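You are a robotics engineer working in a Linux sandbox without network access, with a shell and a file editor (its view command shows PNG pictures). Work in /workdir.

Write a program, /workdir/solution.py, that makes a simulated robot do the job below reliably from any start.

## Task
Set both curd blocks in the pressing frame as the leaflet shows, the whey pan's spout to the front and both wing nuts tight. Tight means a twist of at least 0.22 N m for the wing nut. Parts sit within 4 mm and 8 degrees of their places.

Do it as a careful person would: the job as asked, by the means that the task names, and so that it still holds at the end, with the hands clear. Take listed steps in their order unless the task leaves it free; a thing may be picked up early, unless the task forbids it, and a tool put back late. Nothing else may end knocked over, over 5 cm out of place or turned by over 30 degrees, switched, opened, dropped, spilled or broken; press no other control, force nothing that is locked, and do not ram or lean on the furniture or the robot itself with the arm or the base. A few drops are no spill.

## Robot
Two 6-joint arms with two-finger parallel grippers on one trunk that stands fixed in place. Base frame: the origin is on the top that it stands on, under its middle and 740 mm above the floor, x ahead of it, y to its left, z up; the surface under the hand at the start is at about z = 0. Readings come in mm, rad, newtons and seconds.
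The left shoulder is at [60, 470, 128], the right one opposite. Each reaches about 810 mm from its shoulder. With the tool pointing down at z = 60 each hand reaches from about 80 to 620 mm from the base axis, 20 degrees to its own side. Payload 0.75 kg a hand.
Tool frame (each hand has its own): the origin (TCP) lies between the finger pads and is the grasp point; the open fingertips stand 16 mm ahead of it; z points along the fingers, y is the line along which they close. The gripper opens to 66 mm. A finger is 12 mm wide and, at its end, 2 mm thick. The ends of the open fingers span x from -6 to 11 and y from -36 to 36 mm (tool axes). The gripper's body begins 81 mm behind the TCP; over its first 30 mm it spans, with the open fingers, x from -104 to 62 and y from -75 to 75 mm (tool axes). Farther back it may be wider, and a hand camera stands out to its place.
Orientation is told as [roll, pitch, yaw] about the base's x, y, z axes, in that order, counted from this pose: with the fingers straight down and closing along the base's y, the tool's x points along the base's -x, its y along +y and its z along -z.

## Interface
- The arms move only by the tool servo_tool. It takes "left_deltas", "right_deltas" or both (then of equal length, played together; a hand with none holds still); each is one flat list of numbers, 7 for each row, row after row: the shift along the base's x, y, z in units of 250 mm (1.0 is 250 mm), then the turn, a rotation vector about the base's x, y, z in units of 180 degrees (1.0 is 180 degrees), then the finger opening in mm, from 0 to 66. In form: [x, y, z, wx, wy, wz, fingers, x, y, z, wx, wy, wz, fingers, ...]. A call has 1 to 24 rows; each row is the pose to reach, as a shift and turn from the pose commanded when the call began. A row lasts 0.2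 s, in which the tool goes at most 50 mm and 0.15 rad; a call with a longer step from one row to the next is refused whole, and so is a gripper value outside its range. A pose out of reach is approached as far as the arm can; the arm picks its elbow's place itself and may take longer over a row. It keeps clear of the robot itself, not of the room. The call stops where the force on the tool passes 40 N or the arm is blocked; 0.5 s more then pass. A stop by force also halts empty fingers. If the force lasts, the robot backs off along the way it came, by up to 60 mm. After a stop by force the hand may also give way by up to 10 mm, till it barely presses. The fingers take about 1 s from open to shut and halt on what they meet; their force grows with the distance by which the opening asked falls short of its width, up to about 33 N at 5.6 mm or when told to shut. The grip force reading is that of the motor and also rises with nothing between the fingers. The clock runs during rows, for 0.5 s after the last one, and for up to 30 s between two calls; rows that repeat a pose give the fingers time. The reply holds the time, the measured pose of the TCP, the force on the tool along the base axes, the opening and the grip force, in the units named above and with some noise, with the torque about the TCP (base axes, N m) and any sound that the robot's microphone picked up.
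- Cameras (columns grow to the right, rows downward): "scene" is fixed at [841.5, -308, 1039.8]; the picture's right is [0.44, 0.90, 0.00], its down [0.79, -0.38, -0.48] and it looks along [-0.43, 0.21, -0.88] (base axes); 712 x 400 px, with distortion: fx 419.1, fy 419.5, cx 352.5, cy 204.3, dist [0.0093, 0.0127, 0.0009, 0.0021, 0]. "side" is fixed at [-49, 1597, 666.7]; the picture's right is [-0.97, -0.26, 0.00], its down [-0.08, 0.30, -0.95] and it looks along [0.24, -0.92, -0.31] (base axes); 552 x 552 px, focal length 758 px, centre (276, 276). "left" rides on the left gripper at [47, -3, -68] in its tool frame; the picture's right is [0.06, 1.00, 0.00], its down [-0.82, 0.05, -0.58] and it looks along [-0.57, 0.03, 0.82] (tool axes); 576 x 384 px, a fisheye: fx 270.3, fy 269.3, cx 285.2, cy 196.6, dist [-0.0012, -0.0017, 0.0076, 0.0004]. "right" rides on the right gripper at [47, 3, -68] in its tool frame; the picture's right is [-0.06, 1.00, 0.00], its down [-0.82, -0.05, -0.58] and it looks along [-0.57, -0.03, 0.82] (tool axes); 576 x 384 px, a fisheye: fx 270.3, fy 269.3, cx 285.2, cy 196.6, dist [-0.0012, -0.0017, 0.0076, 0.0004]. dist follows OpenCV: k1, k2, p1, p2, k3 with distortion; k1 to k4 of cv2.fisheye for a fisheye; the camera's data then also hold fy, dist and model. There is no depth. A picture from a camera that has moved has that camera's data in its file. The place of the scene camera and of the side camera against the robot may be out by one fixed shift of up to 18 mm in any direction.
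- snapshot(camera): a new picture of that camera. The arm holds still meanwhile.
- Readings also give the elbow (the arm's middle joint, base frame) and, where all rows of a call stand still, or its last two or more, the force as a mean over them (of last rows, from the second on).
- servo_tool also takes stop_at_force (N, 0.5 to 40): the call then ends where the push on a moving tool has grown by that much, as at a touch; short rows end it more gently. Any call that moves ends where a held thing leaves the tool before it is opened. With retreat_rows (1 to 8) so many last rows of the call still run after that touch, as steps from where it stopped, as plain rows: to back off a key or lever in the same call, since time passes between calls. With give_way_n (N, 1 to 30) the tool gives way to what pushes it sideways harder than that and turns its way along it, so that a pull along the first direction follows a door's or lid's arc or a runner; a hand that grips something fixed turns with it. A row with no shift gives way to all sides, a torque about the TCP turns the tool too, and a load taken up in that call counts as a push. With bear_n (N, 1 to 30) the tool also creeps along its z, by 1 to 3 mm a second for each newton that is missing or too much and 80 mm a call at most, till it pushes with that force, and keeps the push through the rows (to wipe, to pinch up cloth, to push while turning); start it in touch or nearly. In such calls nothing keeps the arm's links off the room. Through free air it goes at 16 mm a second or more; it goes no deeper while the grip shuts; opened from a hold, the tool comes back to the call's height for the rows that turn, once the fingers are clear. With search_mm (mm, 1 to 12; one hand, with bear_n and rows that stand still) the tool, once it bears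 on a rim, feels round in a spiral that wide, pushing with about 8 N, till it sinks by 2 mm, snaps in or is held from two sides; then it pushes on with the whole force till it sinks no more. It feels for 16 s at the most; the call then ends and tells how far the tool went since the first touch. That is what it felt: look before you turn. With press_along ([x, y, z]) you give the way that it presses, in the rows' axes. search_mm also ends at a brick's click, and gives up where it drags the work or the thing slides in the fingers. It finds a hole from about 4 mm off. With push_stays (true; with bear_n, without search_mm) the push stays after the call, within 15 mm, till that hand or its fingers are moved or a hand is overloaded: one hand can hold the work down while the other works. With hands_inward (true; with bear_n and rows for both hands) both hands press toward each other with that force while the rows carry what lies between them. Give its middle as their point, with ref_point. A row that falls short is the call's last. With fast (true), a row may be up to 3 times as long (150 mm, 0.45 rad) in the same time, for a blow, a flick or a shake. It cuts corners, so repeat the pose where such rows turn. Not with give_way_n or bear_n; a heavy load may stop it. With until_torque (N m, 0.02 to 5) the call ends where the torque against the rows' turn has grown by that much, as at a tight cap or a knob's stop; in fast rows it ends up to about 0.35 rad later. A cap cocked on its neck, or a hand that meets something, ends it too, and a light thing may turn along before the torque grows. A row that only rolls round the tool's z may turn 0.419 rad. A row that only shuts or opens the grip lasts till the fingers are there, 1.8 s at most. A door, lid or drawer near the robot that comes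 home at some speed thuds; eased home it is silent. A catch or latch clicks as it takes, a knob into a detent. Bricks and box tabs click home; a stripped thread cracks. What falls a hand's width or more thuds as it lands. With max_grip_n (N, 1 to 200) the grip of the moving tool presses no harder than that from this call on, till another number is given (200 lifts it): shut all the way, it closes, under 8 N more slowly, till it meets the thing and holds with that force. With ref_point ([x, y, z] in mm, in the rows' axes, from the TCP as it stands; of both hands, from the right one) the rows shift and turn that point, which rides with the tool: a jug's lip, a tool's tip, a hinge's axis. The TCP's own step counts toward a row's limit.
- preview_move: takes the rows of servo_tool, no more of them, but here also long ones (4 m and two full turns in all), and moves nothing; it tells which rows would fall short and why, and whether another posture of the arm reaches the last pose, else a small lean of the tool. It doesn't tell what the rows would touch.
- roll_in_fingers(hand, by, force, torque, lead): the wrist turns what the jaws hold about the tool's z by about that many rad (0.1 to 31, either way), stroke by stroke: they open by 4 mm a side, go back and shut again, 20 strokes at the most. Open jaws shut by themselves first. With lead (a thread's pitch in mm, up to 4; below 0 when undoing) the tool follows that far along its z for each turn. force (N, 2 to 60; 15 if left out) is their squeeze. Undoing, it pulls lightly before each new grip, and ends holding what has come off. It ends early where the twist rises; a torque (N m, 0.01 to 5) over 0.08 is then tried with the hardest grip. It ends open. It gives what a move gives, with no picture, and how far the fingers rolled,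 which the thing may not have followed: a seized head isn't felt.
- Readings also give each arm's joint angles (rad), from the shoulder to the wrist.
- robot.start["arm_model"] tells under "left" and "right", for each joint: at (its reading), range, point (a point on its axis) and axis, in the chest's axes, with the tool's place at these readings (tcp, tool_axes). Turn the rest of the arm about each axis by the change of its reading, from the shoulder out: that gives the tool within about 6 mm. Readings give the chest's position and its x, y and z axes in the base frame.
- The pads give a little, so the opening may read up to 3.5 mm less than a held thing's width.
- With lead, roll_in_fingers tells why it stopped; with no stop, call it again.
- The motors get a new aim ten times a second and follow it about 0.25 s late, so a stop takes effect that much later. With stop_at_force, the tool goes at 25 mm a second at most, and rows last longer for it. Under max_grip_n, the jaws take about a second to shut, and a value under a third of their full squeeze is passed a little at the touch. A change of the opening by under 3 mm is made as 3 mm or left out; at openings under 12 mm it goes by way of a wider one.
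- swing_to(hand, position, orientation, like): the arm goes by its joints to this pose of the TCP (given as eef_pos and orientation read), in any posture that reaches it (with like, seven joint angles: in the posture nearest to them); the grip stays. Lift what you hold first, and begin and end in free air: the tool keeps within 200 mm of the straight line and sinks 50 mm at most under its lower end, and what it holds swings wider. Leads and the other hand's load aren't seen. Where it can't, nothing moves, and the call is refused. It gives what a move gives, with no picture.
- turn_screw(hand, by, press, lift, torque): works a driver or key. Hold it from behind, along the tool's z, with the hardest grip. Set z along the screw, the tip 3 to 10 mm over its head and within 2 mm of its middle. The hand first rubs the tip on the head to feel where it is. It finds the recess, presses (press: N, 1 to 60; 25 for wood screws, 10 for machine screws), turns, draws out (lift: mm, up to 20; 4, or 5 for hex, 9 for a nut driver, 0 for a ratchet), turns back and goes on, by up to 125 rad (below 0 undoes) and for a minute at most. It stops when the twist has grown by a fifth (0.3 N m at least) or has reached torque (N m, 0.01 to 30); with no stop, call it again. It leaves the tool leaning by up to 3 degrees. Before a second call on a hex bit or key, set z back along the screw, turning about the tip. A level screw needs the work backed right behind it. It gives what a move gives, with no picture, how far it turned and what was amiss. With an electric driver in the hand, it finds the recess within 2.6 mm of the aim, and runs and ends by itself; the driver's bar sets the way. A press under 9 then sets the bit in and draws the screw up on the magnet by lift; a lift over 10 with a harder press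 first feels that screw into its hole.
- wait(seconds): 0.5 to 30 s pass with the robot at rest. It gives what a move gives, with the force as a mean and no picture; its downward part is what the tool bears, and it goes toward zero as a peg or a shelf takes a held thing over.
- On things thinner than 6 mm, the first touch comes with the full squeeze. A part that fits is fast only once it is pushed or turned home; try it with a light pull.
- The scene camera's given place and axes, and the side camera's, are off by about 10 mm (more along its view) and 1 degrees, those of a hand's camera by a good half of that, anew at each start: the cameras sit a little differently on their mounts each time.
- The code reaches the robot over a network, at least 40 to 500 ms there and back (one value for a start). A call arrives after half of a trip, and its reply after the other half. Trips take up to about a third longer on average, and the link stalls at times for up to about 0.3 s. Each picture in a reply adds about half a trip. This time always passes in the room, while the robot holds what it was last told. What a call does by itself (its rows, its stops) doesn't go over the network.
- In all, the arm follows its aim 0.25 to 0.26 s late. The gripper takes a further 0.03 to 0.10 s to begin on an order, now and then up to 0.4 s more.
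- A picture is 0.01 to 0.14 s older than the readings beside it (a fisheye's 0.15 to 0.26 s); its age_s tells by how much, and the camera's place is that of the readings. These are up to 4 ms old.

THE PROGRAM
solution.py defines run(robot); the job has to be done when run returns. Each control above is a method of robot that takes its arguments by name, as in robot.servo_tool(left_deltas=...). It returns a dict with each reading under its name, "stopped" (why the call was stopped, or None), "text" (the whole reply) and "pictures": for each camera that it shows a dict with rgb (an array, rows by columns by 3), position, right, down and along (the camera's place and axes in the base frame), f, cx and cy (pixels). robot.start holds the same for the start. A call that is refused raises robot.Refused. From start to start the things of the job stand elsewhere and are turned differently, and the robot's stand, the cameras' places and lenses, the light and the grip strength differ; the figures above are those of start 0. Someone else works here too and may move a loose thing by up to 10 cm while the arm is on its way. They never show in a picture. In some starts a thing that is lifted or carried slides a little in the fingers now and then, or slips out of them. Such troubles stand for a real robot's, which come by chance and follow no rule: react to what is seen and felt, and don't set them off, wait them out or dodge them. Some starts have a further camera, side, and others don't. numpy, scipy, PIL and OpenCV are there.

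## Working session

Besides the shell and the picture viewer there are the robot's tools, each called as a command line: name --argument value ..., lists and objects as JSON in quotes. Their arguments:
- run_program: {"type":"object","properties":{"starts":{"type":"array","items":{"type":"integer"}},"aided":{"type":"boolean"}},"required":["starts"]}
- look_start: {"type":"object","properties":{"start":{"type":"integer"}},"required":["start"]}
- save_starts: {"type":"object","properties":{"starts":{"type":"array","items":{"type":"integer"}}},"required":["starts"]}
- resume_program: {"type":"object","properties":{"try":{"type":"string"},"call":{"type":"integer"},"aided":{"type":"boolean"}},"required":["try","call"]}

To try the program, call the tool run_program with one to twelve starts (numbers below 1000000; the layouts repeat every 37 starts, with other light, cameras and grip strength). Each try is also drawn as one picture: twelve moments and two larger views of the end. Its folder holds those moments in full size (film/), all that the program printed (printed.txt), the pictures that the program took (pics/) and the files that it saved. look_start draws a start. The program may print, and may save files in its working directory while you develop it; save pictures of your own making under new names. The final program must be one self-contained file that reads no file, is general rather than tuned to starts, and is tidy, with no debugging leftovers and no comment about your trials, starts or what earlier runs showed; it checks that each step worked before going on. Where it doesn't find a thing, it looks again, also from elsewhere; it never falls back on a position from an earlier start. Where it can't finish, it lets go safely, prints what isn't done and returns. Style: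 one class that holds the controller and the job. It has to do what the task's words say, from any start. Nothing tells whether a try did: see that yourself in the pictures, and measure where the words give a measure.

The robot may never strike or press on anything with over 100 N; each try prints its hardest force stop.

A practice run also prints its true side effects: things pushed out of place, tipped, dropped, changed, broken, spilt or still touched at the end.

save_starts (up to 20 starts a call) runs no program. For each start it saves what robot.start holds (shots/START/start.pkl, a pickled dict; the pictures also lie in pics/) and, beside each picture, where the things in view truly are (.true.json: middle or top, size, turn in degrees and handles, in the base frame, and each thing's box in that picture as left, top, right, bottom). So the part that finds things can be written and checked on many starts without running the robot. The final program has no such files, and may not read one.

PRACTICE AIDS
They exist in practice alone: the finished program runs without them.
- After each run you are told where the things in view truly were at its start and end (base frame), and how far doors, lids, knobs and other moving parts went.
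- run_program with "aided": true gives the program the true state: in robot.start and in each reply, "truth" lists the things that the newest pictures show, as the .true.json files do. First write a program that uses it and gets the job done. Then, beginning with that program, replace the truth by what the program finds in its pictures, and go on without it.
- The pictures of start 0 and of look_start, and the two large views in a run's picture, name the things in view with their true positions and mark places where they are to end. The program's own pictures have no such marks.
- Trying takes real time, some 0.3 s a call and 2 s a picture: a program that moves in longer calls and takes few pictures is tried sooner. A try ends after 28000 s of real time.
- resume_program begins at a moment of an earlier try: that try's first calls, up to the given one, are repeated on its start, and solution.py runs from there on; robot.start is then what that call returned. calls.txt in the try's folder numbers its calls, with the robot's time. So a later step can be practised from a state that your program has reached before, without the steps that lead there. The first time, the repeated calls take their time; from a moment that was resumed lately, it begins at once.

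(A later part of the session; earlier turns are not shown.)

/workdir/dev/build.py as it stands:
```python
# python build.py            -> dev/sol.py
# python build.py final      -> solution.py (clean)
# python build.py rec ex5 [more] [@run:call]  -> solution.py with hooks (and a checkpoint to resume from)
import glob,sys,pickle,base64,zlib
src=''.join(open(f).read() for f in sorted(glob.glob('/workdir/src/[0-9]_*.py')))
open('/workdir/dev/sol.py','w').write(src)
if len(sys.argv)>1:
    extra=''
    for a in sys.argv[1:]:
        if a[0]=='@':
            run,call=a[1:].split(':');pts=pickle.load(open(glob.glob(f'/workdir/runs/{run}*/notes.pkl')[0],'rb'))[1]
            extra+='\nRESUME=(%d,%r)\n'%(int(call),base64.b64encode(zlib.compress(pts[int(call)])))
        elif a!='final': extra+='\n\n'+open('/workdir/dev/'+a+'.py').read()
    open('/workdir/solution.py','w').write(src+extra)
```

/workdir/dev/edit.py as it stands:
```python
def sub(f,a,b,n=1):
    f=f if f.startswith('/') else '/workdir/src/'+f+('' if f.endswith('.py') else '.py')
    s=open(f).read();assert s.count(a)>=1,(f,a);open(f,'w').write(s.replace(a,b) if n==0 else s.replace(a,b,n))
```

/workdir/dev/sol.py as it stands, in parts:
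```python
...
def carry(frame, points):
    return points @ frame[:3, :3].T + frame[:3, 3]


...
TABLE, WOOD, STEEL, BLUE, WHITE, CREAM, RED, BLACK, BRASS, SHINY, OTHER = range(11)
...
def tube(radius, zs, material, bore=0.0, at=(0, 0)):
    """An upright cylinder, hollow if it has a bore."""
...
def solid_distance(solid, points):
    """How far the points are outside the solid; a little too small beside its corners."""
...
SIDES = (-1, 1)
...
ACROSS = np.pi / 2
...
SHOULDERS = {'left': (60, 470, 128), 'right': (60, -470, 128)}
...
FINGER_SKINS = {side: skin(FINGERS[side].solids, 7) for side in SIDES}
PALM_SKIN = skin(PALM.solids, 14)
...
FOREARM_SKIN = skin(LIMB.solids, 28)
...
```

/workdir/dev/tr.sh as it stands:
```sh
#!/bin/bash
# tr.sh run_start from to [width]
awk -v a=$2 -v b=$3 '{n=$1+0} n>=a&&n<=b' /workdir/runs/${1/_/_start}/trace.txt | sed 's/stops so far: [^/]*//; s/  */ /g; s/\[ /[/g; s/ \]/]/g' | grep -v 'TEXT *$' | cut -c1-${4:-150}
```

```bash
cd /workdir/dev; export OPENBLAS_NUM_THREADS=1; cat > e1.py <<'E'
from edit import sub
sub('2_models',"NO_GO = {side: tube(90, (0, 190), OTHER, at=SHOULDERS[side][:2]) for side in SHOULDERS}",
"""# The robot refuses to bring a hand nearer than this to the foot of its arm.
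NO_GO = {side: tube(115, (0, 88), OTHER, at=SHOULDERS[side][:2]) for side in SHOULDERS}""")
sub('5_plan',"""        fingers = [FINGER_SKINS[s] + (0, s * opening / 2, 0) for s in SIDES]
        palm = carry(links[6], PALM_SKIN)
        groups = [(carry(links[6], np.vstack(fingers + ([] if load is None else [load]))), 0),
                  (palm, 6), (carry(links[3], FOREARM_SKIN), 20)]
        enough = min(enough, solid_distance(NO_GO[side], palm).min())
""","""        fingers = carry(links[6], finger_points(opening))
        palm = carry(links[6], PALM_SKIN)
        groups = [(fingers if load is None else np.vstack([fingers, carry(links[6], load)]), 0),
                  (palm, 6), (carry(links[3], FOREARM_SKIN), 20)]
        enough = min(enough, solid_distance(NO_GO[side], np.vstack([fingers, palm])).min())
""")
sub('2_models',"""def ways_to_hold(kind):""","""def finger_points(opening):
    return np.vstack([FINGER_SKINS[side] + (0, side * opening / 2, 0) for side in SIDES])


def ways_to_hold(kind):""")
sub('2_models',"hand = np.vstack([PALM_SKIN] + [FINGER_SKINS[s] + (0, s * opening / 2, 0) for s in SIDES])","hand = np.vstack([PALM_SKIN, finger_points(opening)])")
sub('2_models',"""     + [((0, 17, 17), side * ACROSS, 4.8) for side in SIDES], 25, 0.001, [3], -1.2, 1.3))}""",
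"""     + [((0, 17, 17), side * ACROSS, 4.8) for side in SIDES]
     + [((0, 0, 18), angle, 49) for angle in (0, np.pi)], 25, 0.001, [3], -1.2, 1.3))}""")
sub('2_models',"axial=not (tilt or point[1]),","axial=not tilt and number < 2,")
E
python e1.py; python build.py; cat t54.py
```

```text
# offline planning of whole jobs: python t54.py seed movers [layouts]
from rp import *
import json,multiprocessing as mp
F=json.load(open('frames.json'));seed,movers=int(sys.argv[1]),int(sys.argv[2])
class C(CurdPress):
    def search(s,things): pass
    def tighten(s,nut):
        nut.base[2,3]=BAR_TOP
    def setarm(s,a,tool): q=nearest_posture(a.side,tool)-s.joint_errors(a);a.reading=chain(a.side,q)[6];a.joints=q
    def move(s,plan):
        a,t,seat=plan.arm,plan.thing,plan.seat;tag=''
        for b in s.arms: s.setarm(b,s.outlook(b,0,200,0,tilt=0));b.opening=b.fingers=66
        t.base=t.base@turn(Z_AXIS,plan.start);src=shift(z=APPROACH)@s.pose_of(t)@plan.grip.tool
        if not s.route(a,nearest_posture(a.side,src),plan.grip.opening): tag+='!in%s'%s.pose_of(t)[:2,3].round();pickle.dump((s.__dict__|{'robot':None},s.arms.index(a) if 0 else a.side,src),open('../tmp/noroute_%d_%d_%s.pkl'%(seed,s.k,t.kind),'wb'))
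        s.setarm(a,src);old=t.base;s.admit(t,inverse(plan.grip.tool),a,np.zeros(6));a.load=t;a.opening=plan.grip.width;a.fingers=0;plan.aside=np.zeros(2)
        goal=s.holding_pose(plan,seat.rims[0]+15)
        if not s.route(a,nearest_posture(a.side,goal)): tag+='!on'
        if not s.in_reach(plan): tag+='!reach'
        if seat.threaded:
            l=np.degrees(lean(s.holding_pose(plan,0)@DOWNWARD))
            if l>.3: tag+='lean%.1f'%l
        a.load=None;par=seat.on and s.frame;s.admit(t,inverse(s.pose_of(par))@s.seat_pose(seat)@turn(Z_AXIS,plan.end),par,np.zeros(6))
        if tag or seat.on is None or plan.cost>2.2: s.out.append('%s%s%s%.0f(%.1f)%s'%('~'*(seat.on is None)+'c'*s.cleared,t.kind[:2].replace('pa',t.kind[:3]),a.side[0].upper(),np.degrees(lean(plan.grip.tool@DOWNWARD)),plan.cost,tag+'w'*(t.kind=='nut' and plan.grip.width<9)))
        s.cleared=False
        return True
    def plan_clearing(s,*a): s.cleared=True;return super().plan_clearing(*a)
def one(k):
    rng=np.random.default_rng(seed*100+k);c=restore('030_36',28,cls=C);c.out=[];c.k=k;c.cleared=False;c.state[:]=0
    for a in c.arms: c.state[a.offset]=rng.normal(size=6)*JOINT_ERROR*.8
    truth={}
    for f in sorted(glob.glob(f'/workdir/shots/{k}/pics/*.true.json')):
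        for x in json.load(open(f))['things']: truth[tuple(x['centre'])]=x
    G=shift(*rng.normal(size=2)*4);c.frame.base=G@shift(*F[str(k)]);c.leaflet.base=G@shift(F[str(k)][0]+305,F[str(k)][1]);todo=c.things[1:]
    for x in truth.values():
        t=next(t for t in todo if t.kind==KIND[x['name']]);todo=[o for o in todo if o is not t]
        t.base=G@shift(*x['centre'][:2])@turn(Z_AXIS,np.radians(x['yaw']+90))@shift(*-t.shape.middle[:2])
    if [t for t in todo if t.kind!='leaflet']: return '%d: truth lacks %s'%(k,[t.kind for t in todo])
    for i in rng.choice(np.arange(2,len(c.things)),movers,replace=False):
        t=c.things[i]
        for _ in range(50):
            a=rng.uniform(0,6.3);P=shift(*rng.uniform(30,100)*np.array([np.cos(a),np.sin(a)]))@t.base@turn(Z_AXIS,rng.normal()*.2)
            if clearance(carry(P,SKINS[t.kind]),c.surroundings(t),20)>8 and on_table(P[:2,3]): t.base=P;break
    t0=time.time()
    try: c.assemble()
    except Stuck as e:
        c.out.append('STUCK %s %s'%(e,[c.pose_of(t)[:2,3].round() for t in c.things if t.parent is None and t.kind in str(e)]))
    return '%d %s %.0fs: %s'%(k,F[str(k)],time.time()-t0,' '.join(c.out))
if __name__=='__main__':
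    with mp.Pool(2) as P:
        for l in P.imap(one,[int(a) for a in sys.argv[3:]] or range(37)): print(l,flush=True)
```

```bash
cd /workdir/dev; export OPENBLAS_NUM_THREADS=1; cat > e1.py <<'E'
from edit import sub
sub('2_models',"""     + [((0, 0, 18), angle, 49) for angle in (0, np.pi)], 25, 0.001, [3], -1.2, 1.3))}""",
"""     + [((0, 0, 18), 0, 49)], 25, 0.001, [3], -1.2, 1.3))}""")
E
python e1.py; python build.py; time python t54.py 0 0
```

```text
0 [370, -40] 8s: ~nuR0(0.0)
1 [370, -40] 8s: ~nuR0(0.0)
2 [370, -40] 8s: ~nuR0(0.1)
3 [370, 60] 17s: ~cuR0(0.1) cuR32(2.7) ~nuR8(0.2)
4 [370, 60] 10s: ~cuR0(0.0) ~nuR0(0.0)
5 [370, 60] 14s: ~cuR0(0.0) spR48(3.0)
6 [370, -40] 9s: ~nuR8(0.1)
7 [370, -40] 10s: panL16(2.2) baL32(2.9) ~nuR0(0.1)
8 [370, 60] 10s: ~cuR0(0.0) ~nuR0(0.1)
9 [270, -90] 13s: padL16(2.6) ~nuR0(0.2)
10 [370, -40] 8s: ~nuR8(0.6)
11 [320, 10] 7s: 
12 [370, -40] 8s: ~nuR0(0.1)
13 [370, -40] 8s: ~nuR0(0.1)
14 [370, -40] 8s: ~panL24(2.3) ~nuR0(0.1)
15 [370, 60] 9s: ~cuR0(0.1) ~nuR0(0.2)
16 [370, -40] 9s: panL16(2.4) ~nuR0(0.1)
17 [370, 60] 10s: ~guL24(1.3) ~cuR0(0.0)
18 [320, 10] 7s: ~nuR0(0.1)
19 [370, 10] 8s: ~nuR0(0.1)
20 [370, 60] 14s: ~cuR0(0.0) ~nuR0(0.1)
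21 [320, -90] 8s: ~guL0(0.1) ~nuR8(0.3)
22 [320, -40] 8s: ~nuR24(1.7)
23 [370, -40] 8s: ~nuR0(0.1)
24 [370, -40] 8s: panL16(2.2) ~nuR0(0.0)
25 [220, 10] 6s: ~nuR8(0.5)
26 [320, -90] 8s: ~panL0(0.1) ~nuR8(0.5)w
27 [370, -40] 8s: ~nuR8(0.2)
28 [320, 10] 7s: ~nuR8(0.1)
29 [320, 10] 7s: ~nuR8(0.2)
30 [370, 60] 8s: ~cuR0(0.1) ~nuR0(0.0)
31 [370, -90] 13s: ~cfoR0(0.0) ~cmoR8(0.1) ~panL0(0.1) ~guL0(0.1) ~nuR16(1.8) nuL0(3.1)lean1.1
32 [370, -40] 8s: ~nuR16(1.6)
33 [370, 60] 9s: ~cuR0(0.0) ~nuR0(0.0)
34 [370, -90] 11s: ~panL0(0.1) ~guL0(0.0) ~baL8(0.6) ~nuR0(0.2) nuL0(3.8)lean2.6
35 [370, -40] 8s: panL16(2.4) ~nuR0(0.1)
36 [370, -90] 12s: ~cfoR0(0.0) ~cmoR8(0.1) ~guL0(0.1) ~nuR0(0.0) nuL0(3.7)lean2.8
real	2m54.142s
user	5m31.792s
sys	0m0.224s
```

```bash
cd /workdir/dev; python build.py rec ex5 @031_start68:606; sed -n 80,140p ex5.py
```

```text
        d={k:v for k,v in s.__dict__.items() if k not in('robot','cur','k','first')};s.robot.points[s.n()]=pickle.dumps(d);say(s.n(),'CHECKPOINT',tag)
RESUME=None
def make(r):
    if RESUME is None: return Dev(r)
    import base64,zlib
    c=Dev.__new__(Dev);c.__dict__.update(pickle.loads(zlib.decompress(base64.b64decode(RESUME[1]))));c.robot=r;c.first=RESUME[0]
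    for t in c.things: t.shape=SHAPES[t.kind];t.tight=bool(getattr(t,'tight',0))
    if 'upgrade' in globals(): upgrade(c)
    return c
def run(robot):
    r=Recorder(robot);r.notes={};r.points={};c=make(r);t0=_time.process_time()
    try: c.run()
    except Exception: print(traceback.format_exc()[-400:]);say(traceback.format_exc())
    c.checkpoint('end');print('calls',c.n(),'cpu %.0f'%(_time.process_time()-t0),len(c.installed),sum(t.tight for t in c.things))
    open('trace.txt','w').write('\n'.join(LINES));pickle.dump((r.notes,r.points),open('notes.pkl','wb'));r.save()
```

resume_program --try "031_start68" --call 606

```text
start 68: the program ran to its end; ended at 1418 s after 187 calls; force stops 0; side effects: none; picture: runs/034_start68/film.png
truly, at the start (base frame, mm): whey pan middle [286.0, 198.0, 9.0], turned -72.0 degrees; mould guide middle [433.0, 140.0, 15.0], turned -94.0 degrees; baby mould middle [462.0, -94.0, 33.0], turned -22.0 degrees; curd block middle [470.0, -309.0, 23.0], turned -97.0 degrees; mould follower middle [167.0, -211.0, 18.0], turned 103.0 degrees; press spring middle [356.0, -511.0, 20.0], turned 31.0 degrees; spring pad middle [408.0, 290.0, 9.0], turned -77.0 degrees; baby mould middle [586.0, -415.0, 33.0], turned -166.0 degrees; curd block middle [380.0, -409.0, 23.0], turned -108.0 degrees; mould follower middle [257.0, -118.0, 18.0], turned -106.0 degrees; press spring middle [285.0, -425.0, 20.0], turned -101.0 degrees; spring pad middle [52.0, 80.0, 9.0], turned -154.0 degrees; pressing bar middle [536.0, 185.0, 9.0], turned -83.0 degrees; wing nut middle [336.0, -327.0, 13.0], turned -72.0 degrees; wing nut middle [183.0, -427.0, 13.0], turned -58.0 degrees; leaflet middle [688.0, -64.0, 133.0],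 turned -91.0 degrees
truly, at the end (base frame, mm): whey pan middle [354.0, -89.0, 29.0], turned -90.0 degrees; mould guide middle [371.0, -88.0, 39.0], turned -89.0 degrees; baby mould middle [371.0, -137.0, 57.0], turned -6.0 degrees; mould follower middle [370.0, -41.0, 92.0], turned 89.0 degrees; press spring middle [370.0, -136.0, 106.0], turned 79.0 degrees; spring pad middle [369.0, -39.0, 127.0], turned -77.0 degrees; baby mould middle [370.0, -41.0, 57.0], turned -119.0 degrees; mould follower middle [370.0, -137.0, 92.0], turned -120.0 degrees; press spring middle [370.0, -39.0, 106.0], turned -56.0 degrees; spring pad middle [370.0, -136.0, 127.0], turned -168.0 degrees; pressing bar middle [370.0, -91.0, 146.0], turned -90.0 degrees; wing nut middle [370.0, -198.0, 167.0], turned 176.0 degrees; wing nut middle [370.0, 18.0, 167.0], turned 88.0 degrees
calls 793 cpu 17 15 2
```

```bash
cd /workdir/dev; grep -v "^  " ../runs/034_start68/trace.txt | head -40; ./tr.sh 034_68 606 625 170; ./tr.sh 034_68 775 793 170
```

```text
606 CHECKPOINT nut
606 TAKE nut right tilt 16 cost 1.8 relay lean 0 to 0 [ 179.7 -424.1   -0. ]
614 PUT [-22.7  16.8  -5.2   7.2]
626 TAKE nut left tilt 0 cost 2.9  lean 0 to 0 [198.5  -2.   -0.2]
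636 PUT [-18.7  15.5 -11.1   4.8]
667 CHECKPOINT tighten
762 TEXT stopped in row 17 (left hand): the torque grew by the amount asked; the commanded pose is now the measured one
771 tight left gap 0.2
774 CHECKPOINT tighten
782 TEXT stopped in row 14 (right hand): the torque grew by the amount asked; the commanded pose is now the measured one
789 tight right gap -0.0
793 CHECKPOINT end
606 CHECKPOINT nut
606 TAKE nut right tilt 16 cost 1.8 relay lean 0 to 0 [179.7 -424.1 -0.]
 608 look r nut sup 0.89 rel [-314.7 -285.4 -0.] lean 0.0 yaw -12.7 | fr92 pa56 nu89
 610 look r nut sup 0.80 rel [-315. -284.9 -0.1] lean 0.1 yaw -12.7 | nu80
 611 glide err [-0.3 -0.2 -0.3] [-0.1 -0.1 -0.3] F [0.5 -0.7 3.2] w 66.0 
 612 fingers 0 -> 48.5 F [2.1 1.3 11.9]
 613 glide err [-0.3 0.6 0.2] [0.2 -0. 0.5] F [0.7 0.5 -5.2] w 48.5 
 614 look r nut sup 1.00 rel [-314.3 -284.2 30.1] lean 1.1 yaw -12.2 inhand [0.8 -0.1 -0.3] [-0.1 0.8 0.2] | nu100
614 PUT [-22.7 16.8 -5.2 7.2]
 617 look r nut sup 1.00 rel [0.6 0.2 108.9] lean 0.5 yaw -0.1 inhand [0.8 -0.1 -0.3] [-0.1 0.9 0.2] | fr83 pa73 gu96 mo93 fo100 sp95 nu100
 619 look r nut sup 1.00 rel [-0.1 0.4 15.4] lean 0.2 yaw -0.1 inhand [0.9 -0. -0.3] [-0.2 0.9 0.1] | fr83 pa38 nu100
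 620 glide err [0.1 -0.8 0.5] [-0.3 0. -0.1] F [0.1 0.2 2.2] w 48.5 
 621 look r nut sup 0.93 rel [-0.7 -1. 5.] lean 0.4 yaw -0.1 inhand [0.9 -0. -0.4] [-0.1 0.9 0.1] | fr90 pa39 nu93
 622 glide err [0.1 -0.7 1.3] [-0.3 0.1 0.1] F [0.4 0.6 1.8] w 48.5 
 623 look r nut sup 0.73 rel [-0.6 -0.6 1.3] lean 0.3 yaw 0.2 inhand [1. -0. -0.5] [-0.1 0.9 0.1] | fr87 pa38 nu73
 624 fingers 64 -> 63.7 F [-1.1 -2. 1.5]
 625 glide err [-0.7 0.3 0.6] [0.1 0. 0.2] F [-0.3 -1. -2.9] w 63.7 
 778 look r nut sup 0.94 rel [0. -0. -9.5] lean 0.0 yaw -86.8 | fr99 pa81 ba97 gu86 mo90 mo78 fo100 fo100 sp100 sp90 nu94 nu60
 779 roll q6 0.719 () tool [-0.3 -108.1 209.9] F [5.3 4.5 2.9] T -0.14 0.08 0.01 w 63.7 False
 780 glide err [-0.8 1. -0.5] [-0.2 -0. -0.2] F [0.1 1.1 2.2] w 63.7 
782 TEXT stopped in row 14 (right hand): the torque grew by the amount asked; the commanded pose is now the measured one
 782 roll q6 1.635 (0.08,) tool [-0.7 -109.2 177.5] F [-1.7 -2.5 -0.6] T 0.12 -0.10 0.02 w 28.1 True
 783 roll q6 1.644 () tool [-0.6 -109.2 177.6] F [2.3 0.8 3.3] T -0.11 0.27 0.23 w 28.1 False
 784 roll q6 1.672 () tool [-0.6 -109.2 177.6] F [0.6 0. 1.7] T 0.00 0.15 0.28 w 28.1 False
 785 roll q6 1.698 () tool [-0.7 -109.2 177.6] F [1.6 -0.6 1.7] T 0.01 0.22 0.34 w 28.1 False
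 786 roll q6 1.726 () tool [-0.7 -109.1 177.6] F [0.4 -1.3 1.8] T 0.05 0.22 0.41 w 28.4 False
 787 roll q6 1.747 () tool [-0.7 -109.1 177.6] F [1.3 0.4 0.5] T 0.01 0.12 0.52 w 28.4 False
 788 roll q6 1.599 () tool [-0.9 -108.9 177.7] F [-2.9 -2.4 -1.5] T 0.10 -0.11 0.03 w 28.1 False
 789 fingers 66.0 -> 66.0 F [-1.8 -2.7 -2.4]
789 tight right gap -0.0
 790 look r nut sup 0.97 rel [0.3 -0.1 -9.5] lean 0.1 yaw 85.8 | fr99 pa98 ba100 gu100 mo88 fo87 sp100 nu97
 792 glide err [-0.9 -0.2 -0.8] [-0.2 0.2 0.3] F [-0.1 0.2 -3.8] w 66.0 
793 CHECKPOINT end
```

```bash
cd /workdir/dev; python build.py rec ex5
```

```text
(no output)
```

run_program --starts '[105,106,108,110,84,40,41,43,44,45,46,48]'

```text
start 105: the program ran to its end; ended at 1725 s after 815 calls; force stops 0; side effects: none; picture: runs/035_start105/film.png
truly, at the start (base frame, mm): whey pan middle [286.0, 198.0, 9.0], turned -72.0 degrees; mould guide middle [433.0, 140.0, 15.0], turned -94.0 degrees; baby mould middle [462.0, -94.0, 33.0], turned -22.0 degrees; curd block middle [470.0, -309.0, 23.0], turned -97.0 degrees; mould follower middle [167.0, -211.0, 18.0], turned 103.0 degrees; press spring middle [356.0, -511.0, 20.0], turned 31.0 degrees; spring pad middle [408.0, 290.0, 9.0], turned -77.0 degrees; baby mould middle [586.0, -415.0, 33.0], turned -166.0 degrees; curd block middle [380.0, -409.0, 23.0], turned -108.0 degrees; mould follower middle [257.0, -118.0, 18.0], turned -106.0 degrees; press spring middle [285.0, -425.0, 20.0], turned -101.0 degrees; spring pad middle [52.0, 80.0, 9.0], turned -154.0 degrees; pressing bar middle [536.0, 185.0, 9.0], turned -83.0 degrees; wing nut middle [336.0, -327.0, 13.0], turned -72.0 degrees; wing nut middle [183.0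, -427.0, 13.0], turned -58.0 degrees
truly, at the end (base frame, mm): whey pan middle [353.0, -91.0, 29.0], turned -90.0 degrees; mould guide middle [371.0, -91.0, 39.0], turned 89.0 degrees; baby mould middle [371.0, -42.0, 57.0], turned -8.0 degrees; curd block middle [370.0, -140.0, 51.0], turned -81.0 degrees; mould follower middle [370.0, -42.0, 92.0], turned 88.0 degrees; press spring middle [370.0, -137.0, 106.0], turned 76.0 degrees; spring pad middle [370.0, -136.0, 127.0], turned 14.0 degrees; baby mould middle [370.0, -139.0, 57.0], turned -61.0 degrees; curd block middle [373.0, -42.0, 51.0], turned -64.0 degrees; mould follower middle [369.0, -138.0, 92.0], turned -48.0 degrees; press spring middle [369.0, -41.0, 106.0], turned -59.0 degrees; spring pad middle [370.0, -42.0, 127.0], turned 86.0 degrees; pressing bar middle [371.0, -91.0, 146.0], turned -90.0 degrees; wing nut middle [370.0, -198.0, 167.0], turned -174.0 degrees; wing nut middle [370.0, 18.0, 167.0], turned 88.0 degrees
calls 815 cpu 105 15 2

start 106: the program ran to its end; ended at 1400 s after 804 calls; force stops 0; side effects: none; picture: runs/035_start106/film.png
truly, at the start (base frame, mm): whey pan middle [299.0, 248.0, 9.0], turned -76.0 degrees; mould guide middle [463.0, 169.0, 15.0], turned -80.0 degrees; baby mould middle [468.0, -73.0, 33.0], turned 38.0 degrees; curd block middle [371.0, -244.0, 23.0], turned -76.0 degrees; mould follower middle [526.0, -473.0, 18.0], turned -38.0 degrees; press spring middle [170.0, -19.0, 20.0], turned 63.0 degrees; spring pad middle [136.0, 332.0, 9.0], turned 62.0 degrees; baby mould middle [341.0, -351.0, 33.0], turned 144.0 degrees; curd block middle [469.0, -365.0, 23.0], turned -100.0 degrees; mould follower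 middle [312.0, -494.0, 18.0], turned -177.0 degrees; press spring middle [84.0, -240.0, 20.0], turned 73.0 degrees; spring pad middle [99.0, 137.0, 9.0], turned 155.0 degrees; pressing bar middle [597.0, 333.0, 9.0], turned -95.0 degrees; wing nut middle [297.0, -165.0, 13.0], turned -53.0 degrees; wing nut middle [200.0, -259.0, 13.0], turned -84.0 degrees; leaflet middle [671.0, -47.0, 133.0], turned -90.0 degrees
truly, at the end (base frame, mm): whey pan middle [353.0, -40.0, 29.0], turned -90.0 degrees; mould guide middle [371.0, -39.0, 39.0], turned -90.0 degrees; baby mould middle [371.0, -87.0, 57.0], turned -38.0 degrees; curd block middle [373.0, 10.0, 51.0], turned -60.0 degrees; mould follower middle [371.0, 9.0, 92.0], turned 22.0 degrees; press spring middle [371.0, 10.0, 106.0], turned 32.0 degrees; spring pad middle [370.0, -88.0, 127.0], turned -103.0 degrees; baby mould middle [371.0, 9.0, 57.0], turned -172.0 degrees; curd block middle [373.0, -86.0, 51.0], turned -60.0 degrees; mould follower middle [371.0, -87.0, 92.0], turned -118.0 degrees; press spring middle [371.0, -87.0, 106.0], turned 42.0 degrees; spring pad middle [370.0, 11.0, 127.0], turned -161.0 degrees; pressing bar middle [370.0, -40.0, 146.0], turned -90.0 degrees; wing nut middle [370.0, 68.0, 167.0], turned -103.0 degrees; wing nut middle [370.0, -148.0, 167.0], turned -41.0 degrees
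calls 804 cpu 106 15 2

start 108: the program ran to its end; ended at 1437 s after 809 calls; force stops 0; side effects: none; picture: runs/035_start108/film.png
truly, at the start (base frame, mm): whey pan middle [257.0, 147.0, 9.0], turned -70.0 degrees; mould guide middle [418.0, 237.0, 15.0], turned 96.0 degrees; baby mould middle [471.0, -110.0, 33.0], turned 22.0 degrees; curd block middle [458.0, -260.0, 23.0], turned -35.0 degrees; mould follower middle [268.0, -26.0, 18.0], turned -25.0 degrees; press spring middle [369.0, -449.0, 20.0], turned -65.0 degrees; spring pad middle [253.0, 414.0, 9.0], turned 35.0 degrees; baby mould middle [533.0, -369.0, 33.0], turned 112.0 degrees; curd block middle [416.0, -382.0, 23.0], turned 156.0 degrees; mould follower middle [224.0, -149.0, 18.0], turned -6.0 degrees; press spring middle [386.0, -614.0, 20.0], turned 84.0 degrees; spring pad middle [408.0, 371.0, 9.0], turned 170.0 degrees; pressing bar middle [535.0, 140.0, 9.0], turned -90.0 degrees; wing nut middle [344.0, -296.0, 13.0], turned -89.0 degrees; wing nut middle [148.0, -283.0, 13.0], turned -70.0 degrees; leaflet middle [676.0, -87.0, 133.0], turned -91.0 degrees
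truly, at the end (base frame, mm): whey pan middle [353.0, -90.0, 29.0], turned -90.0 degrees; mould guide middle [371.0, -89.0, 39.0], turned -90.0 degrees; baby mould middle [372.0, -137.0, 57.0], turned -55.0 degrees; curd block middle [372.0, -136.0, 51.0], turned -21.0 degrees; mould follower middle [372.0, -138.0, 92.0], turned -86.0 degrees; press spring middle [370.0, -40.0, 106.0], turned -6.0 degrees; spring pad middle [372.0, -137.0, 127.0], turned -174.0 degrees; baby mould middle [371.0, -41.0, 57.0], turned 171.0 degrees; curd block middle [372.0, -40.0, 51.0], turned -160.0 degrees; mould follower middle [370.0, -41.0, 92.0], turned -6.0 degrees; press spring middle [372.0, -137.0, 106.0], turned 143.0 degrees; spring pad middle [370.0, -39.0, 127.0], turned 156.0 degrees; pressing bar middle [370.0, -91.0, 146.0], turned -90.0 degrees; wing nut middle [370.0, 18.0, 167.0], turned -93.0 degrees; wing nut middle [370.0, -198.0, 167.0], turned 2.0 degrees
calls 809 cpu 96 15 2

start 110: the program ran to its end; ended at 1717 s after 1060 calls; force stops 0; side effects: none; picture: runs/035_start110/film.png
truly, at the start (base frame, mm): whey pan middle [175.0, 130.0, 9.0], turned -94.0 degrees; mould guide middle [325.0, 166.0, 15.0], turned -109.0 degrees; baby mould middle [460.0, -77.0, 33.0], turned 76.0 degrees; curd block middle [509.0, -245.0, 23.0], turned -114.0 degrees; mould follower middle [258.0, -247.0, 18.0], turned -172.0 degrees; press spring middle [296.0, -345.0, 20.0], turned 55.0 degrees; spring pad middle [168.0, 268.0, 9.0], turned -33.0 degrees; baby mould middle [291.0, -563.0, 33.0], turned 138.0 degrees; curd block middle [504.0, -414.0, 23.0], turned -118.0 degrees; mould follower middle [255.0, -48.0, 18.0],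 turned 91.0 degrees; press spring middle [429.0, -267.0, 20.0], turned 93.0 degrees; spring pad middle [299.0, 346.0, 9.0], turned -135.0 degrees; pressing bar middle [504.0, 197.0, 9.0], turned 91.0 degrees; wing nut middle [192.0, -198.0, 13.0], turned -111.0 degrees; wing nut middle [224.0, -318.0, 13.0], turned -112.0 degrees; leaflet middle [676.0, -81.0, 133.0], turned -90.0 degrees
truly, at the end (base frame, mm): whey pan middle [353.0, -89.0, 29.0], turned -90.0 degrees; mould guide middle [371.0, -90.0, 39.0], turned 90.0 degrees; baby mould middle [371.0, -139.0, 57.0], turned 76.0 degrees; curd block middle [369.0, -44.0, 51.0], turned -86.0 degrees; mould follower middle [372.0, -140.0, 92.0], turned 176.0 degrees; press spring middle [371.0, -42.0, 106.0], turned 87.0 degrees; spring pad middle [372.0, -140.0, 127.0], turned -174.0 degrees; baby mould middle [370.0, -43.0, 57.0], turned -148.0 degrees; curd block middle [372.0, -140.0, 51.0], turned -77.0 degrees; mould follower middle [370.0, -42.0, 92.0], turned 91.0 degrees; press spring middle [371.0, -140.0, 106.0], turned 139.0 degrees; spring pad middle [371.0, -41.0, 127.0], turned 136.0 degrees; pressing bar middle [370.0, -91.0, 146.0], turned -90.0 degrees; wing nut middle [370.0, 18.0, 167.0], turned 88.0 degrees; wing nut middle [370.0, -198.0, 167.0], turned 3.0 degrees
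calls 1060 cpu 156 15 2

start 84: the program ran to its end; ended at 1189 s after 653 calls; force stops 0; side effects: none; picture: runs/035_start84/film.png
truly, at the start (base frame, mm): whey pan middle [283.0, 262.0, 9.0], turned -88.0 degrees; mould guide middle [419.0, 198.0, 15.0], turned -79.0 degrees; baby mould middle [482.0, -236.0, 33.0], turned -17.0 degrees; curd block middle [479.0, -146.0, 23.0], turned 0.0 degrees; mould follower middle [467.0, -31.0, 18.0], turned 7.0 degrees; press spring middle [246.0, -204.0, 20.0], turned -1.0 degrees; spring pad middle [441.0, 345.0, 9.0], turned 135.0 degrees; baby mould middle [588.0, -362.0, 33.0], turned 24.0 degrees; curd block middle [449.0, -395.0, 23.0], turned -107.0 degrees; mould follower middle [129.0, -78.0, 18.0], turned -69.0 degrees; press spring middle [186.0, -490.0, 20.0], turned -56.0 degrees; spring pad middle [99.0, 272.0, 9.0], turned -103.0 degrees; pressing bar middle [534.0, 243.0, 9.0], turned 95.0 degrees; wing nut middle [379.0, -238.0, 13.0], turned -125.0 degrees; wing nut middle [160.0, -227.0, 13.0], turned -61.0 degrees
truly, at the end (base frame, mm): whey pan middle [353.0, -41.0, 29.0], turned -90.0 degrees; mould guide middle [370.0, -41.0, 39.0], turned 91.0 degrees; baby mould middle [370.0, -88.0, 57.0], turned 13.0 degrees; curd block middle [370.0, -88.0, 51.0], turned 1.0 degrees; mould follower middle [370.0, -88.0, 92.0], turned -97.0 degrees; press spring middle [369.0, 7.0, 106.0], turned 0.0 degrees; spring pad middle [369.0, 8.0, 127.0], turned 120.0 degrees; baby mould middle [368.0, 7.0, 57.0], turned 71.0 degrees; curd block middle [368.0, 6.0, 51.0], turned -63.0 degrees; mould follower middle [369.0, 7.0, 92.0], turned -100.0 degrees; press spring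 middle [369.0, -88.0, 106.0], turned 95.0 degrees; spring pad middle [369.0, -88.0, 127.0], turned 107.0 degrees; pressing bar middle [371.0, -40.0, 146.0], turned 90.0 degrees; wing nut middle [370.0, 68.0, 167.0], turned 90.0 degrees; wing nut middle [370.0, -148.0, 167.0], turned 9.0 degrees
calls 653 cpu 74 15 2

start 40: the program ran to its end; ended at 1276 s after 722 calls; force stops 0; side effects: none; picture: runs/035_start40/film.png
truly, at the start (base frame, mm): whey pan middle [296.0, 330.0, 9.0], turned -88.0 degrees; mould guide middle [420.0, 353.0, 15.0], turned -96.0 degrees; baby mould middle [577.0, -303.0, 33.0], turned -125.0 degrees; curd block middle [534.0, -45.0, 23.0], turned -97.0 degrees; mould follower middle [143.0, 17.0, 18.0], turned 113.0 degrees; press spring middle [292.0, -40.0, 20.0], turned -175.0 degrees; spring pad middle [67.0, 299.0, 9.0], turned -68.0 degrees; baby mould middle [343.0, -185.0, 33.0], turned 179.0 degrees; curd block middle [449.0, -275.0, 23.0], turned -110.0 degrees; mould follower middle [173.0, -307.0, 18.0], turned 145.0 degrees; press spring middle [381.0, -384.0, 20.0], turned 165.0 degrees; spring pad middle [355.0, 585.0, 9.0], turned -72.0 degrees; pressing bar middle [527.0, 242.0, 9.0], turned -99.0 degrees; wing nut middle [204.0, -138.0, 13.0], turned -117.0 degrees; wing nut middle [269.0, -171.0, 13.0], turned -114.0 degrees
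truly, at the end (base frame, mm): whey pan middle [354.0, 60.0, 29.0], turned -90.0 degrees; mould guide middle [371.0, 60.0, 39.0], turned -89.0 degrees; baby mould middle [371.0, 12.0, 57.0], turned 150.0 degrees; curd block middle [370.0, 12.0, 51.0], turned -164.0 degrees; mould follower middle [370.0, 108.0, 92.0], turned 146.0 degrees; press spring middle [370.0, 108.0, 106.0], turned -40.0 degrees; spring pad middle [371.0, 11.0, 127.0], turned 84.0 degrees; baby mould middle [369.0, 108.0, 57.0], turned 152.0 degrees; curd block middle [367.0, 109.0, 51.0], turned -35.0 degrees; mould follower middle [371.0, 11.0, 92.0], turned -3.0 degrees; press spring middle [370.0, 12.0, 106.0], turned 77.0 degrees; spring pad middle [370.0, 108.0, 127.0], turned -131.0 degrees; pressing bar middle [370.0, 60.0, 146.0], turned -90.0 degrees; wing nut middle [370.0, -48.0, 167.0], turned -27.0 degrees; wing nut middle [370.0, 168.0, 167.0], turned 96.0 degrees
calls 722 cpu 88 15 2

start 41: the program ran to its end; ended at 1618 s after 771 calls; force stops 0; side effects: none; picture: runs/035_start41/film.png
truly, at the start (base frame, mm): whey pan middle [242.0, 311.0, 9.0], turned -84.0 degrees; mould guide middle [439.0, 277.0, 15.0], turned -84.0 degrees; baby mould middle [682.0, -295.0, 33.0], turned 126.0 degrees; curd block middle [330.0, -164.0, 23.0], turned -58.0 degrees; mould follower middle [250.0, 136.0, 18.0], turned -56.0 degrees; press spring middle [574.0, -245.0, 20.0], turned -11.0 degrees; spring pad middle [261.0, 526.0, 9.0], turned -131.0 degrees; baby mould middle [200.0, -387.0, 33.0], turned -57.0 degrees; curd block middle [421.0, -223.0, 23.0], turned 107.0 degrees; mould follower middle [368.0, -379.0, 18.0], turned -77.0 degrees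; press spring middle [223.0, 28.0, 20.0], turned -8.0 degrees; spring pad middle [357.0, 410.0, 9.0], turned 27.0 degrees; pressing bar middle [580.0, 425.0, 9.0], turned -64.0 degrees; wing nut middle [210.0, -124.0, 13.0], turned -62.0 degrees; wing nut middle [222.0, -208.0, 13.0], turned -123.0 degrees; leaflet middle [651.0, 51.0, 133.0], turned -86.0 degrees
truly, at the end (base frame, mm): whey pan middle [353.0, 60.0, 29.0], turned -90.0 degrees; mould guide middle [371.0, 60.0, 39.0], turned -90.0 degrees; baby mould middle [371.0, 107.0, 57.0], turned 167.0 degrees; curd block middle [372.0, 13.0, 51.0], turned -41.0 degrees; mould follower middle [370.0, 107.0, 92.0], turned -39.0 degrees; press spring middle [370.0, 14.0, 106.0], turned -25.0 degrees; spring pad middle [369.0, 15.0, 127.0], turned -143.0 degrees; baby mould middle [371.0, 12.0, 57.0], turned 78.0 degrees; curd block middle [372.0, 106.0, 51.0], turned -175.0 degrees; mould follower middle [371.0, 13.0, 92.0], turned 164.0 degrees; press spring middle [370.0, 108.0, 106.0], turned 7.0 degrees; spring pad middle [370.0, 108.0, 127.0], turned -3.0 degrees; pressing bar middle [371.0, 60.0, 146.0], turned -90.0 degrees; wing nut middle [370.0, 168.0, 167.0], turned 101.0 degrees; wing nut middle [370.0, -48.0, 167.0], turned 9.0 degrees
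calls 771 cpu 94 15 2

start 43: the program ran to its end; ended at 1507 s after 743 calls; force stops 0; side effects: none; picture: runs/035_start43/film.png
truly, at the start (base frame, mm): whey pan middle [263.0, 233.0, 9.0], turned -103.0 degrees; mould guide middle [492.0, -102.0, 15.0], turned 63.0 degrees; baby mould middle [343.0, -263.0, 33.0], turned 11.0 degrees; curd block middle [452.0, -251.0, 23.0], turned -64.0 degrees; mould follower middle [560.0, -339.0, 18.0], turned 105.0 degrees; press spring middle [223.0, -127.0, 20.0], turned 146.0 degrees; spring pad middle [264.0, 79.0, 9.0], turned 82.0 degrees; baby mould middle [428.0, -447.0, 33.0], turned -87.0 degrees; curd block middle [451.0, -346.0, 23.0], turned 161.0 degrees; mould follower middle [245.0, -432.0, 18.0], turned -161.0 degrees; press spring middle [669.0, -325.0, 20.0], turned 118.0 degrees; spring pad middle [530.0, 241.0, 9.0], turned 95.0 degrees; pressing bar middle [361.0, 435.0, 9.0], turned -1.0 degrees; wing nut middle [161.0, -134.0, 13.0], turned -128.0 degrees; wing nut middle [143.0, -302.0, 13.0], turned -70.0 degrees; leaflet middle [681.0, -48.0, 133.0], turned -89.0 degrees
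truly, at the end (base frame, mm): whey pan middle [353.0, -41.0, 29.0], turned -90.0 degrees; mould guide middle [370.0, -39.0, 39.0], turned 90.0 degrees; baby mould middle [370.0, -87.0, 57.0], turned 27.0 degrees; curd block middle [370.0, 8.0, 51.0], turned -39.0 degrees; mould follower middle [370.0, 8.0, 92.0], turned 150.0 degrees; press spring middle [370.0, 9.0, 106.0], turned 146.0 degrees; spring pad middle [370.0, 9.0, 127.0], turned 82.0 degrees; baby mould middle [370.0, 8.0, 57.0], turned -26.0 degrees; curd block middle [371.0, -88.0, 51.0], turned -154.0 degrees; mould follower middle [370.0, -88.0, 92.0], turned -131.0 degrees; press spring middle [370.0, -87.0, 106.0], turned 75.0 degrees; spring pad middle [369.0, -86.0, 127.0], turned 89.0 degrees; pressing bar middle [370.0, -41.0, 146.0], turned 90.0 degrees; wing nut middle [370.0, 68.0, 167.0], turned -89.0 degrees; wing nut middle [370.0, -148.0, 167.0], turned 9.0 degrees
calls 743 cpu 92 15 2

start 44: the program ran to its end; ended at 1322 s after 726 calls; force stops 0; side effects: none; picture: runs/035_start44/film.png
truly, at the start (base frame, mm): whey pan middle [165.0, 218.0, 9.0], turned -108.0 degrees; mould guide middle [480.0, 265.0, 15.0], turned -83.0 degrees; baby mould middle [473.0, -523.0, 33.0], turned -3.0 degrees; curd block middle [460.0, -246.0, 23.0], turned 106.0 degrees; mould follower middle [127.0, -21.0, 18.0], turned 119.0 degrees; press spring middle [270.0, -450.0, 20.0], turned 77.0 degrees; spring pad middle [365.0, 310.0, 9.0], turned 26.0 degrees; baby mould middle [491.0, -433.0, 33.0], turned -25.0 degrees; curd block middle [518.0, -342.0, 23.0], turned 168.0 degrees; mould follower middle [280.0, -234.0, 18.0], turned -3.0 degrees; press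 spring middle [465.0, -180.0, 20.0], turned 35.0 degrees; spring pad middle [407.0, 409.0, 9.0], turned -32.0 degrees; pressing bar middle [471.0, 23.0, 9.0], turned -87.0 degrees; wing nut middle [192.0, -228.0, 13.0], turned -87.0 degrees; wing nut middle [259.0, -388.0, 13.0], turned -82.0 degrees; leaflet middle [677.0, -12.0, 133.0], turned -87.0 degrees
truly, at the end (base frame, mm): whey pan middle [354.0, -40.0, 29.0], turned -90.0 degrees; mould guide middle [370.0, -40.0, 39.0], turned 90.0 degrees; baby mould middle [369.0, 8.0, 57.0], turned 56.0 degrees; curd block middle [369.0, 8.0, 51.0], turned 136.0 degrees; mould follower middle [370.0, -87.0, 92.0], turned 44.0 degrees; press spring middle [370.0, 10.0, 106.0], turned 90.0 degrees; spring pad middle [370.0, 11.0, 127.0], turned 26.0 degrees; baby mould middle [370.0, -88.0, 57.0], turned -11.0 degrees; curd block middle [370.0, -88.0, 51.0], turned -154.0 degrees; mould follower middle [370.0, 9.0, 92.0], turned 12.0 degrees; press spring middle [369.0, -86.0, 106.0], turned 62.0 degrees; spring pad middle [370.0, -87.0, 127.0], turned 102.0 degrees; pressing bar middle [370.0, -40.0, 146.0], turned -90.0 degrees; wing nut middle [370.0, -148.0, 167.0], turned 8.0 degrees; wing nut middle [370.0, 68.0, 167.0], turned 91.0 degrees
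calls 726 cpu 92 15 2

start 45: the program ran to its end; ended at 1370 s after 744 calls; force stops 0; side effects: none; picture: runs/035_start45/film.png
truly, at the start (base frame, mm): whey pan middle [212.0, 287.0, 9.0], turned -52.0 degrees; mould guide middle [420.0, 349.0, 15.0], turned -97.0 degrees; baby mould middle [468.0, 6.0, 33.0], turned -178.0 degrees; curd block middle [427.0, -181.0, 23.0], turned -62.0 degrees; mould follower middle [163.0, -102.0, 18.0], turned -3.0 degrees; press spring middle [116.0, -326.0, 20.0], turned 48.0 degrees; spring pad middle [200.0, 451.0, 9.0], turned -32.0 degrees; baby mould middle [372.0, -374.0, 33.0], turned 115.0 degrees; curd block middle [419.0, -282.0, 23.0], turned 93.0 degrees; mould follower middle [663.0, -254.0, 18.0], turned 36.0 degrees; press spring middle [277.0, -67.0, 20.0], turned -154.0 degrees; spring pad middle [392.0, 532.0, 9.0], turned -75.0 degrees; pressing bar middle [540.0, 337.0, 9.0], turned 90.0 degrees; wing nut middle [326.0, -173.0, 13.0], turned 150.0 degrees; wing nut middle [356.0, -256.0, 13.0], turned -81.0 degrees
truly, at the end (base frame, mm): whey pan middle [354.0, 59.0, 29.0], turned -90.0 degrees; mould guide middle [370.0, 60.0, 39.0], turned -90.0 degrees; baby mould middle [370.0, 109.0, 57.0], turned -88.0 degrees; curd block middle [368.0, 11.0, 51.0], turned -39.0 degrees; mould follower middle [371.0, 108.0, 92.0], turned 112.0 degrees; press spring middle [370.0, 12.0, 106.0], turned -118.0 degrees; spring pad middle [370.0, 12.0, 127.0], turned 43.0 degrees; baby mould middle [369.0, 12.0, 57.0], turned -94.0 degrees; curd block middle [369.0, 110.0, 51.0], turned 164.0 degrees; mould follower middle [370.0, 12.0, 92.0], turned 19.0 degrees; press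 spring middle [370.0, 108.0, 106.0], turned -169.0 degrees; spring pad middle [370.0, 108.0, 127.0], turned -134.0 degrees; pressing bar middle [370.0, 61.0, 146.0], turned 90.0 degrees; wing nut middle [370.0, 168.0, 167.0], turned -80.0 degrees; wing nut middle [370.0, -48.0, 167.0], turned 17.0 degrees
calls 744 cpu 91 15 2

start 46: the program ran to its end; ended at 1146 s after 651 calls; force stops 0; side effects: none; picture: runs/035_start46/film.png
truly, at the start (base frame, mm): whey pan middle [152.0, 153.0, 9.0], turned -117.0 degrees; mould guide middle [321.0, 204.0, 15.0], turned -91.0 degrees; baby mould middle [176.0, -183.0, 33.0], turned -48.0 degrees; curd block middle [352.0, -296.0, 23.0], turned -122.0 degrees; mould follower middle [80.0, -313.0, 18.0], turned -13.0 degrees; press spring middle [240.0, -453.0, 20.0], turned -78.0 degrees; spring pad middle [151.0, 376.0, 9.0], turned -97.0 degrees; baby mould middle [388.0, -83.0, 33.0], turned -146.0 degrees; curd block middle [339.0, -378.0, 23.0], turned -92.0 degrees; mould follower middle [384.0, -487.0, 18.0], turned -53.0 degrees; press spring middle [440.0, -345.0, 20.0], turned -135.0 degrees; spring pad middle [475.0, 156.0, 9.0], turned -172.0 degrees; pressing bar middle [411.0, 137.0, 9.0], turned -89.0 degrees; wing nut middle [175.0, -327.0, 13.0], turned -117.0 degrees; wing nut middle [276.0, -346.0, 13.0], turned 112.0 degrees; leaflet middle [584.0, -90.0, 133.0], turned -90.0 degrees
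truly, at the end (base frame, mm): whey pan middle [253.0, -89.0, 29.0], turned -90.0 degrees; mould guide middle [270.0, -90.0, 39.0], turned 90.0 degrees; baby mould middle [270.0, -138.0, 57.0], turned -33.0 degrees; curd block middle [271.0, -138.0, 51.0], turned -87.0 degrees; mould follower middle [269.0, -42.0, 92.0], turned -43.0 degrees; press spring middle [270.0, -42.0, 106.0], turned -13.0 degrees; spring pad middle [271.0, -138.0, 127.0], turned 68.0 degrees; baby mould middle [269.0, -43.0, 57.0], turned -130.0 degrees; curd block middle [270.0, -45.0, 51.0], turned -39.0 degrees; mould follower middle [271.0, -138.0, 92.0], turned 8.0 degrees; press spring middle [271.0, -137.0, 106.0], turned -88.0 degrees; spring pad middle [269.0, -41.0, 127.0], turned 157.0 degrees; pressing bar middle [270.0, -91.0, 146.0], turned 90.0 degrees; wing nut middle [270.0, 18.0, 167.0], turned 102.0 degrees; wing nut middle [270.0, -198.0, 167.0], turned 16.0 degrees
calls 651 cpu 75 15 2

start 48: the program ran to its end; ended at 1267 s after 624 calls; force stops 0; side effects: none; picture: runs/035_start48/film.png
truly, at the start (base frame, mm): whey pan middle [235.0, 253.0, 9.0], turned -88.0 degrees; mould guide middle [374.0, 296.0, 15.0], turned -91.0 degrees; baby mould middle [445.0, 20.0, 33.0], turned -172.0 degrees; curd block middle [419.0, -232.0, 23.0], turned -79.0 degrees; mould follower middle [448.0, -112.0, 18.0], turned -103.0 degrees; press spring middle [363.0, -468.0, 20.0], turned 160.0 degrees; spring pad middle [263.0, 387.0, 9.0], turned -97.0 degrees; baby mould middle [423.0, -311.0, 33.0], turned 0.0 degrees; curd block middle [310.0, -337.0, 23.0], turned -58.0 degrees; mould follower middle [126.0, -341.0, 18.0], turned 158.0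 degrees; press spring middle [474.0, -377.0, 20.0], turned 46.0 degrees; spring pad middle [228.0, -21.0, 9.0], turned -179.0 degrees; pressing bar middle [454.0, 285.0, 9.0], turned -91.0 degrees; wing nut middle [176.0, -90.0, 13.0], turned -111.0 degrees; wing nut middle [112.0, -240.0, 13.0], turned -77.0 degrees; leaflet middle [620.0, -54.0, 133.0], turned -90.0 degrees
truly, at the end (base frame, mm): whey pan middle [303.0, 11.0, 29.0], turned -90.0 degrees; mould guide middle [319.0, 10.0, 39.0], turned -90.0 degrees; baby mould middle [319.0, -39.0, 57.0], turned 175.0 degrees; curd block middle [318.0, -40.0, 51.0], turned -48.0 degrees; mould follower middle [320.0, 58.0, 92.0], turned -88.0 degrees; press spring middle [320.0, 58.0, 106.0], turned -169.0 degrees; spring pad middle [320.0, 58.0, 127.0], turned -128.0 degrees; baby mould middle [319.0, 58.0, 57.0], turned 46.0 degrees; curd block middle [319.0, 57.0, 51.0], turned -27.0 degrees; mould follower middle [320.0, -38.0, 92.0], turned -126.0 degrees; press spring middle [320.0, -38.0, 106.0], turned 96.0 degrees; spring pad middle [320.0, -38.0, 127.0], turned -133.0 degrees; pressing bar middle [320.0, 9.0, 146.0], turned -90.0 degrees; wing nut middle [320.0, 118.0, 167.0], turned -89.0 degrees; wing nut middle [320.0, -98.0, 167.0], turned 18.0 degrees
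calls 624 cpu 67 15 2
```

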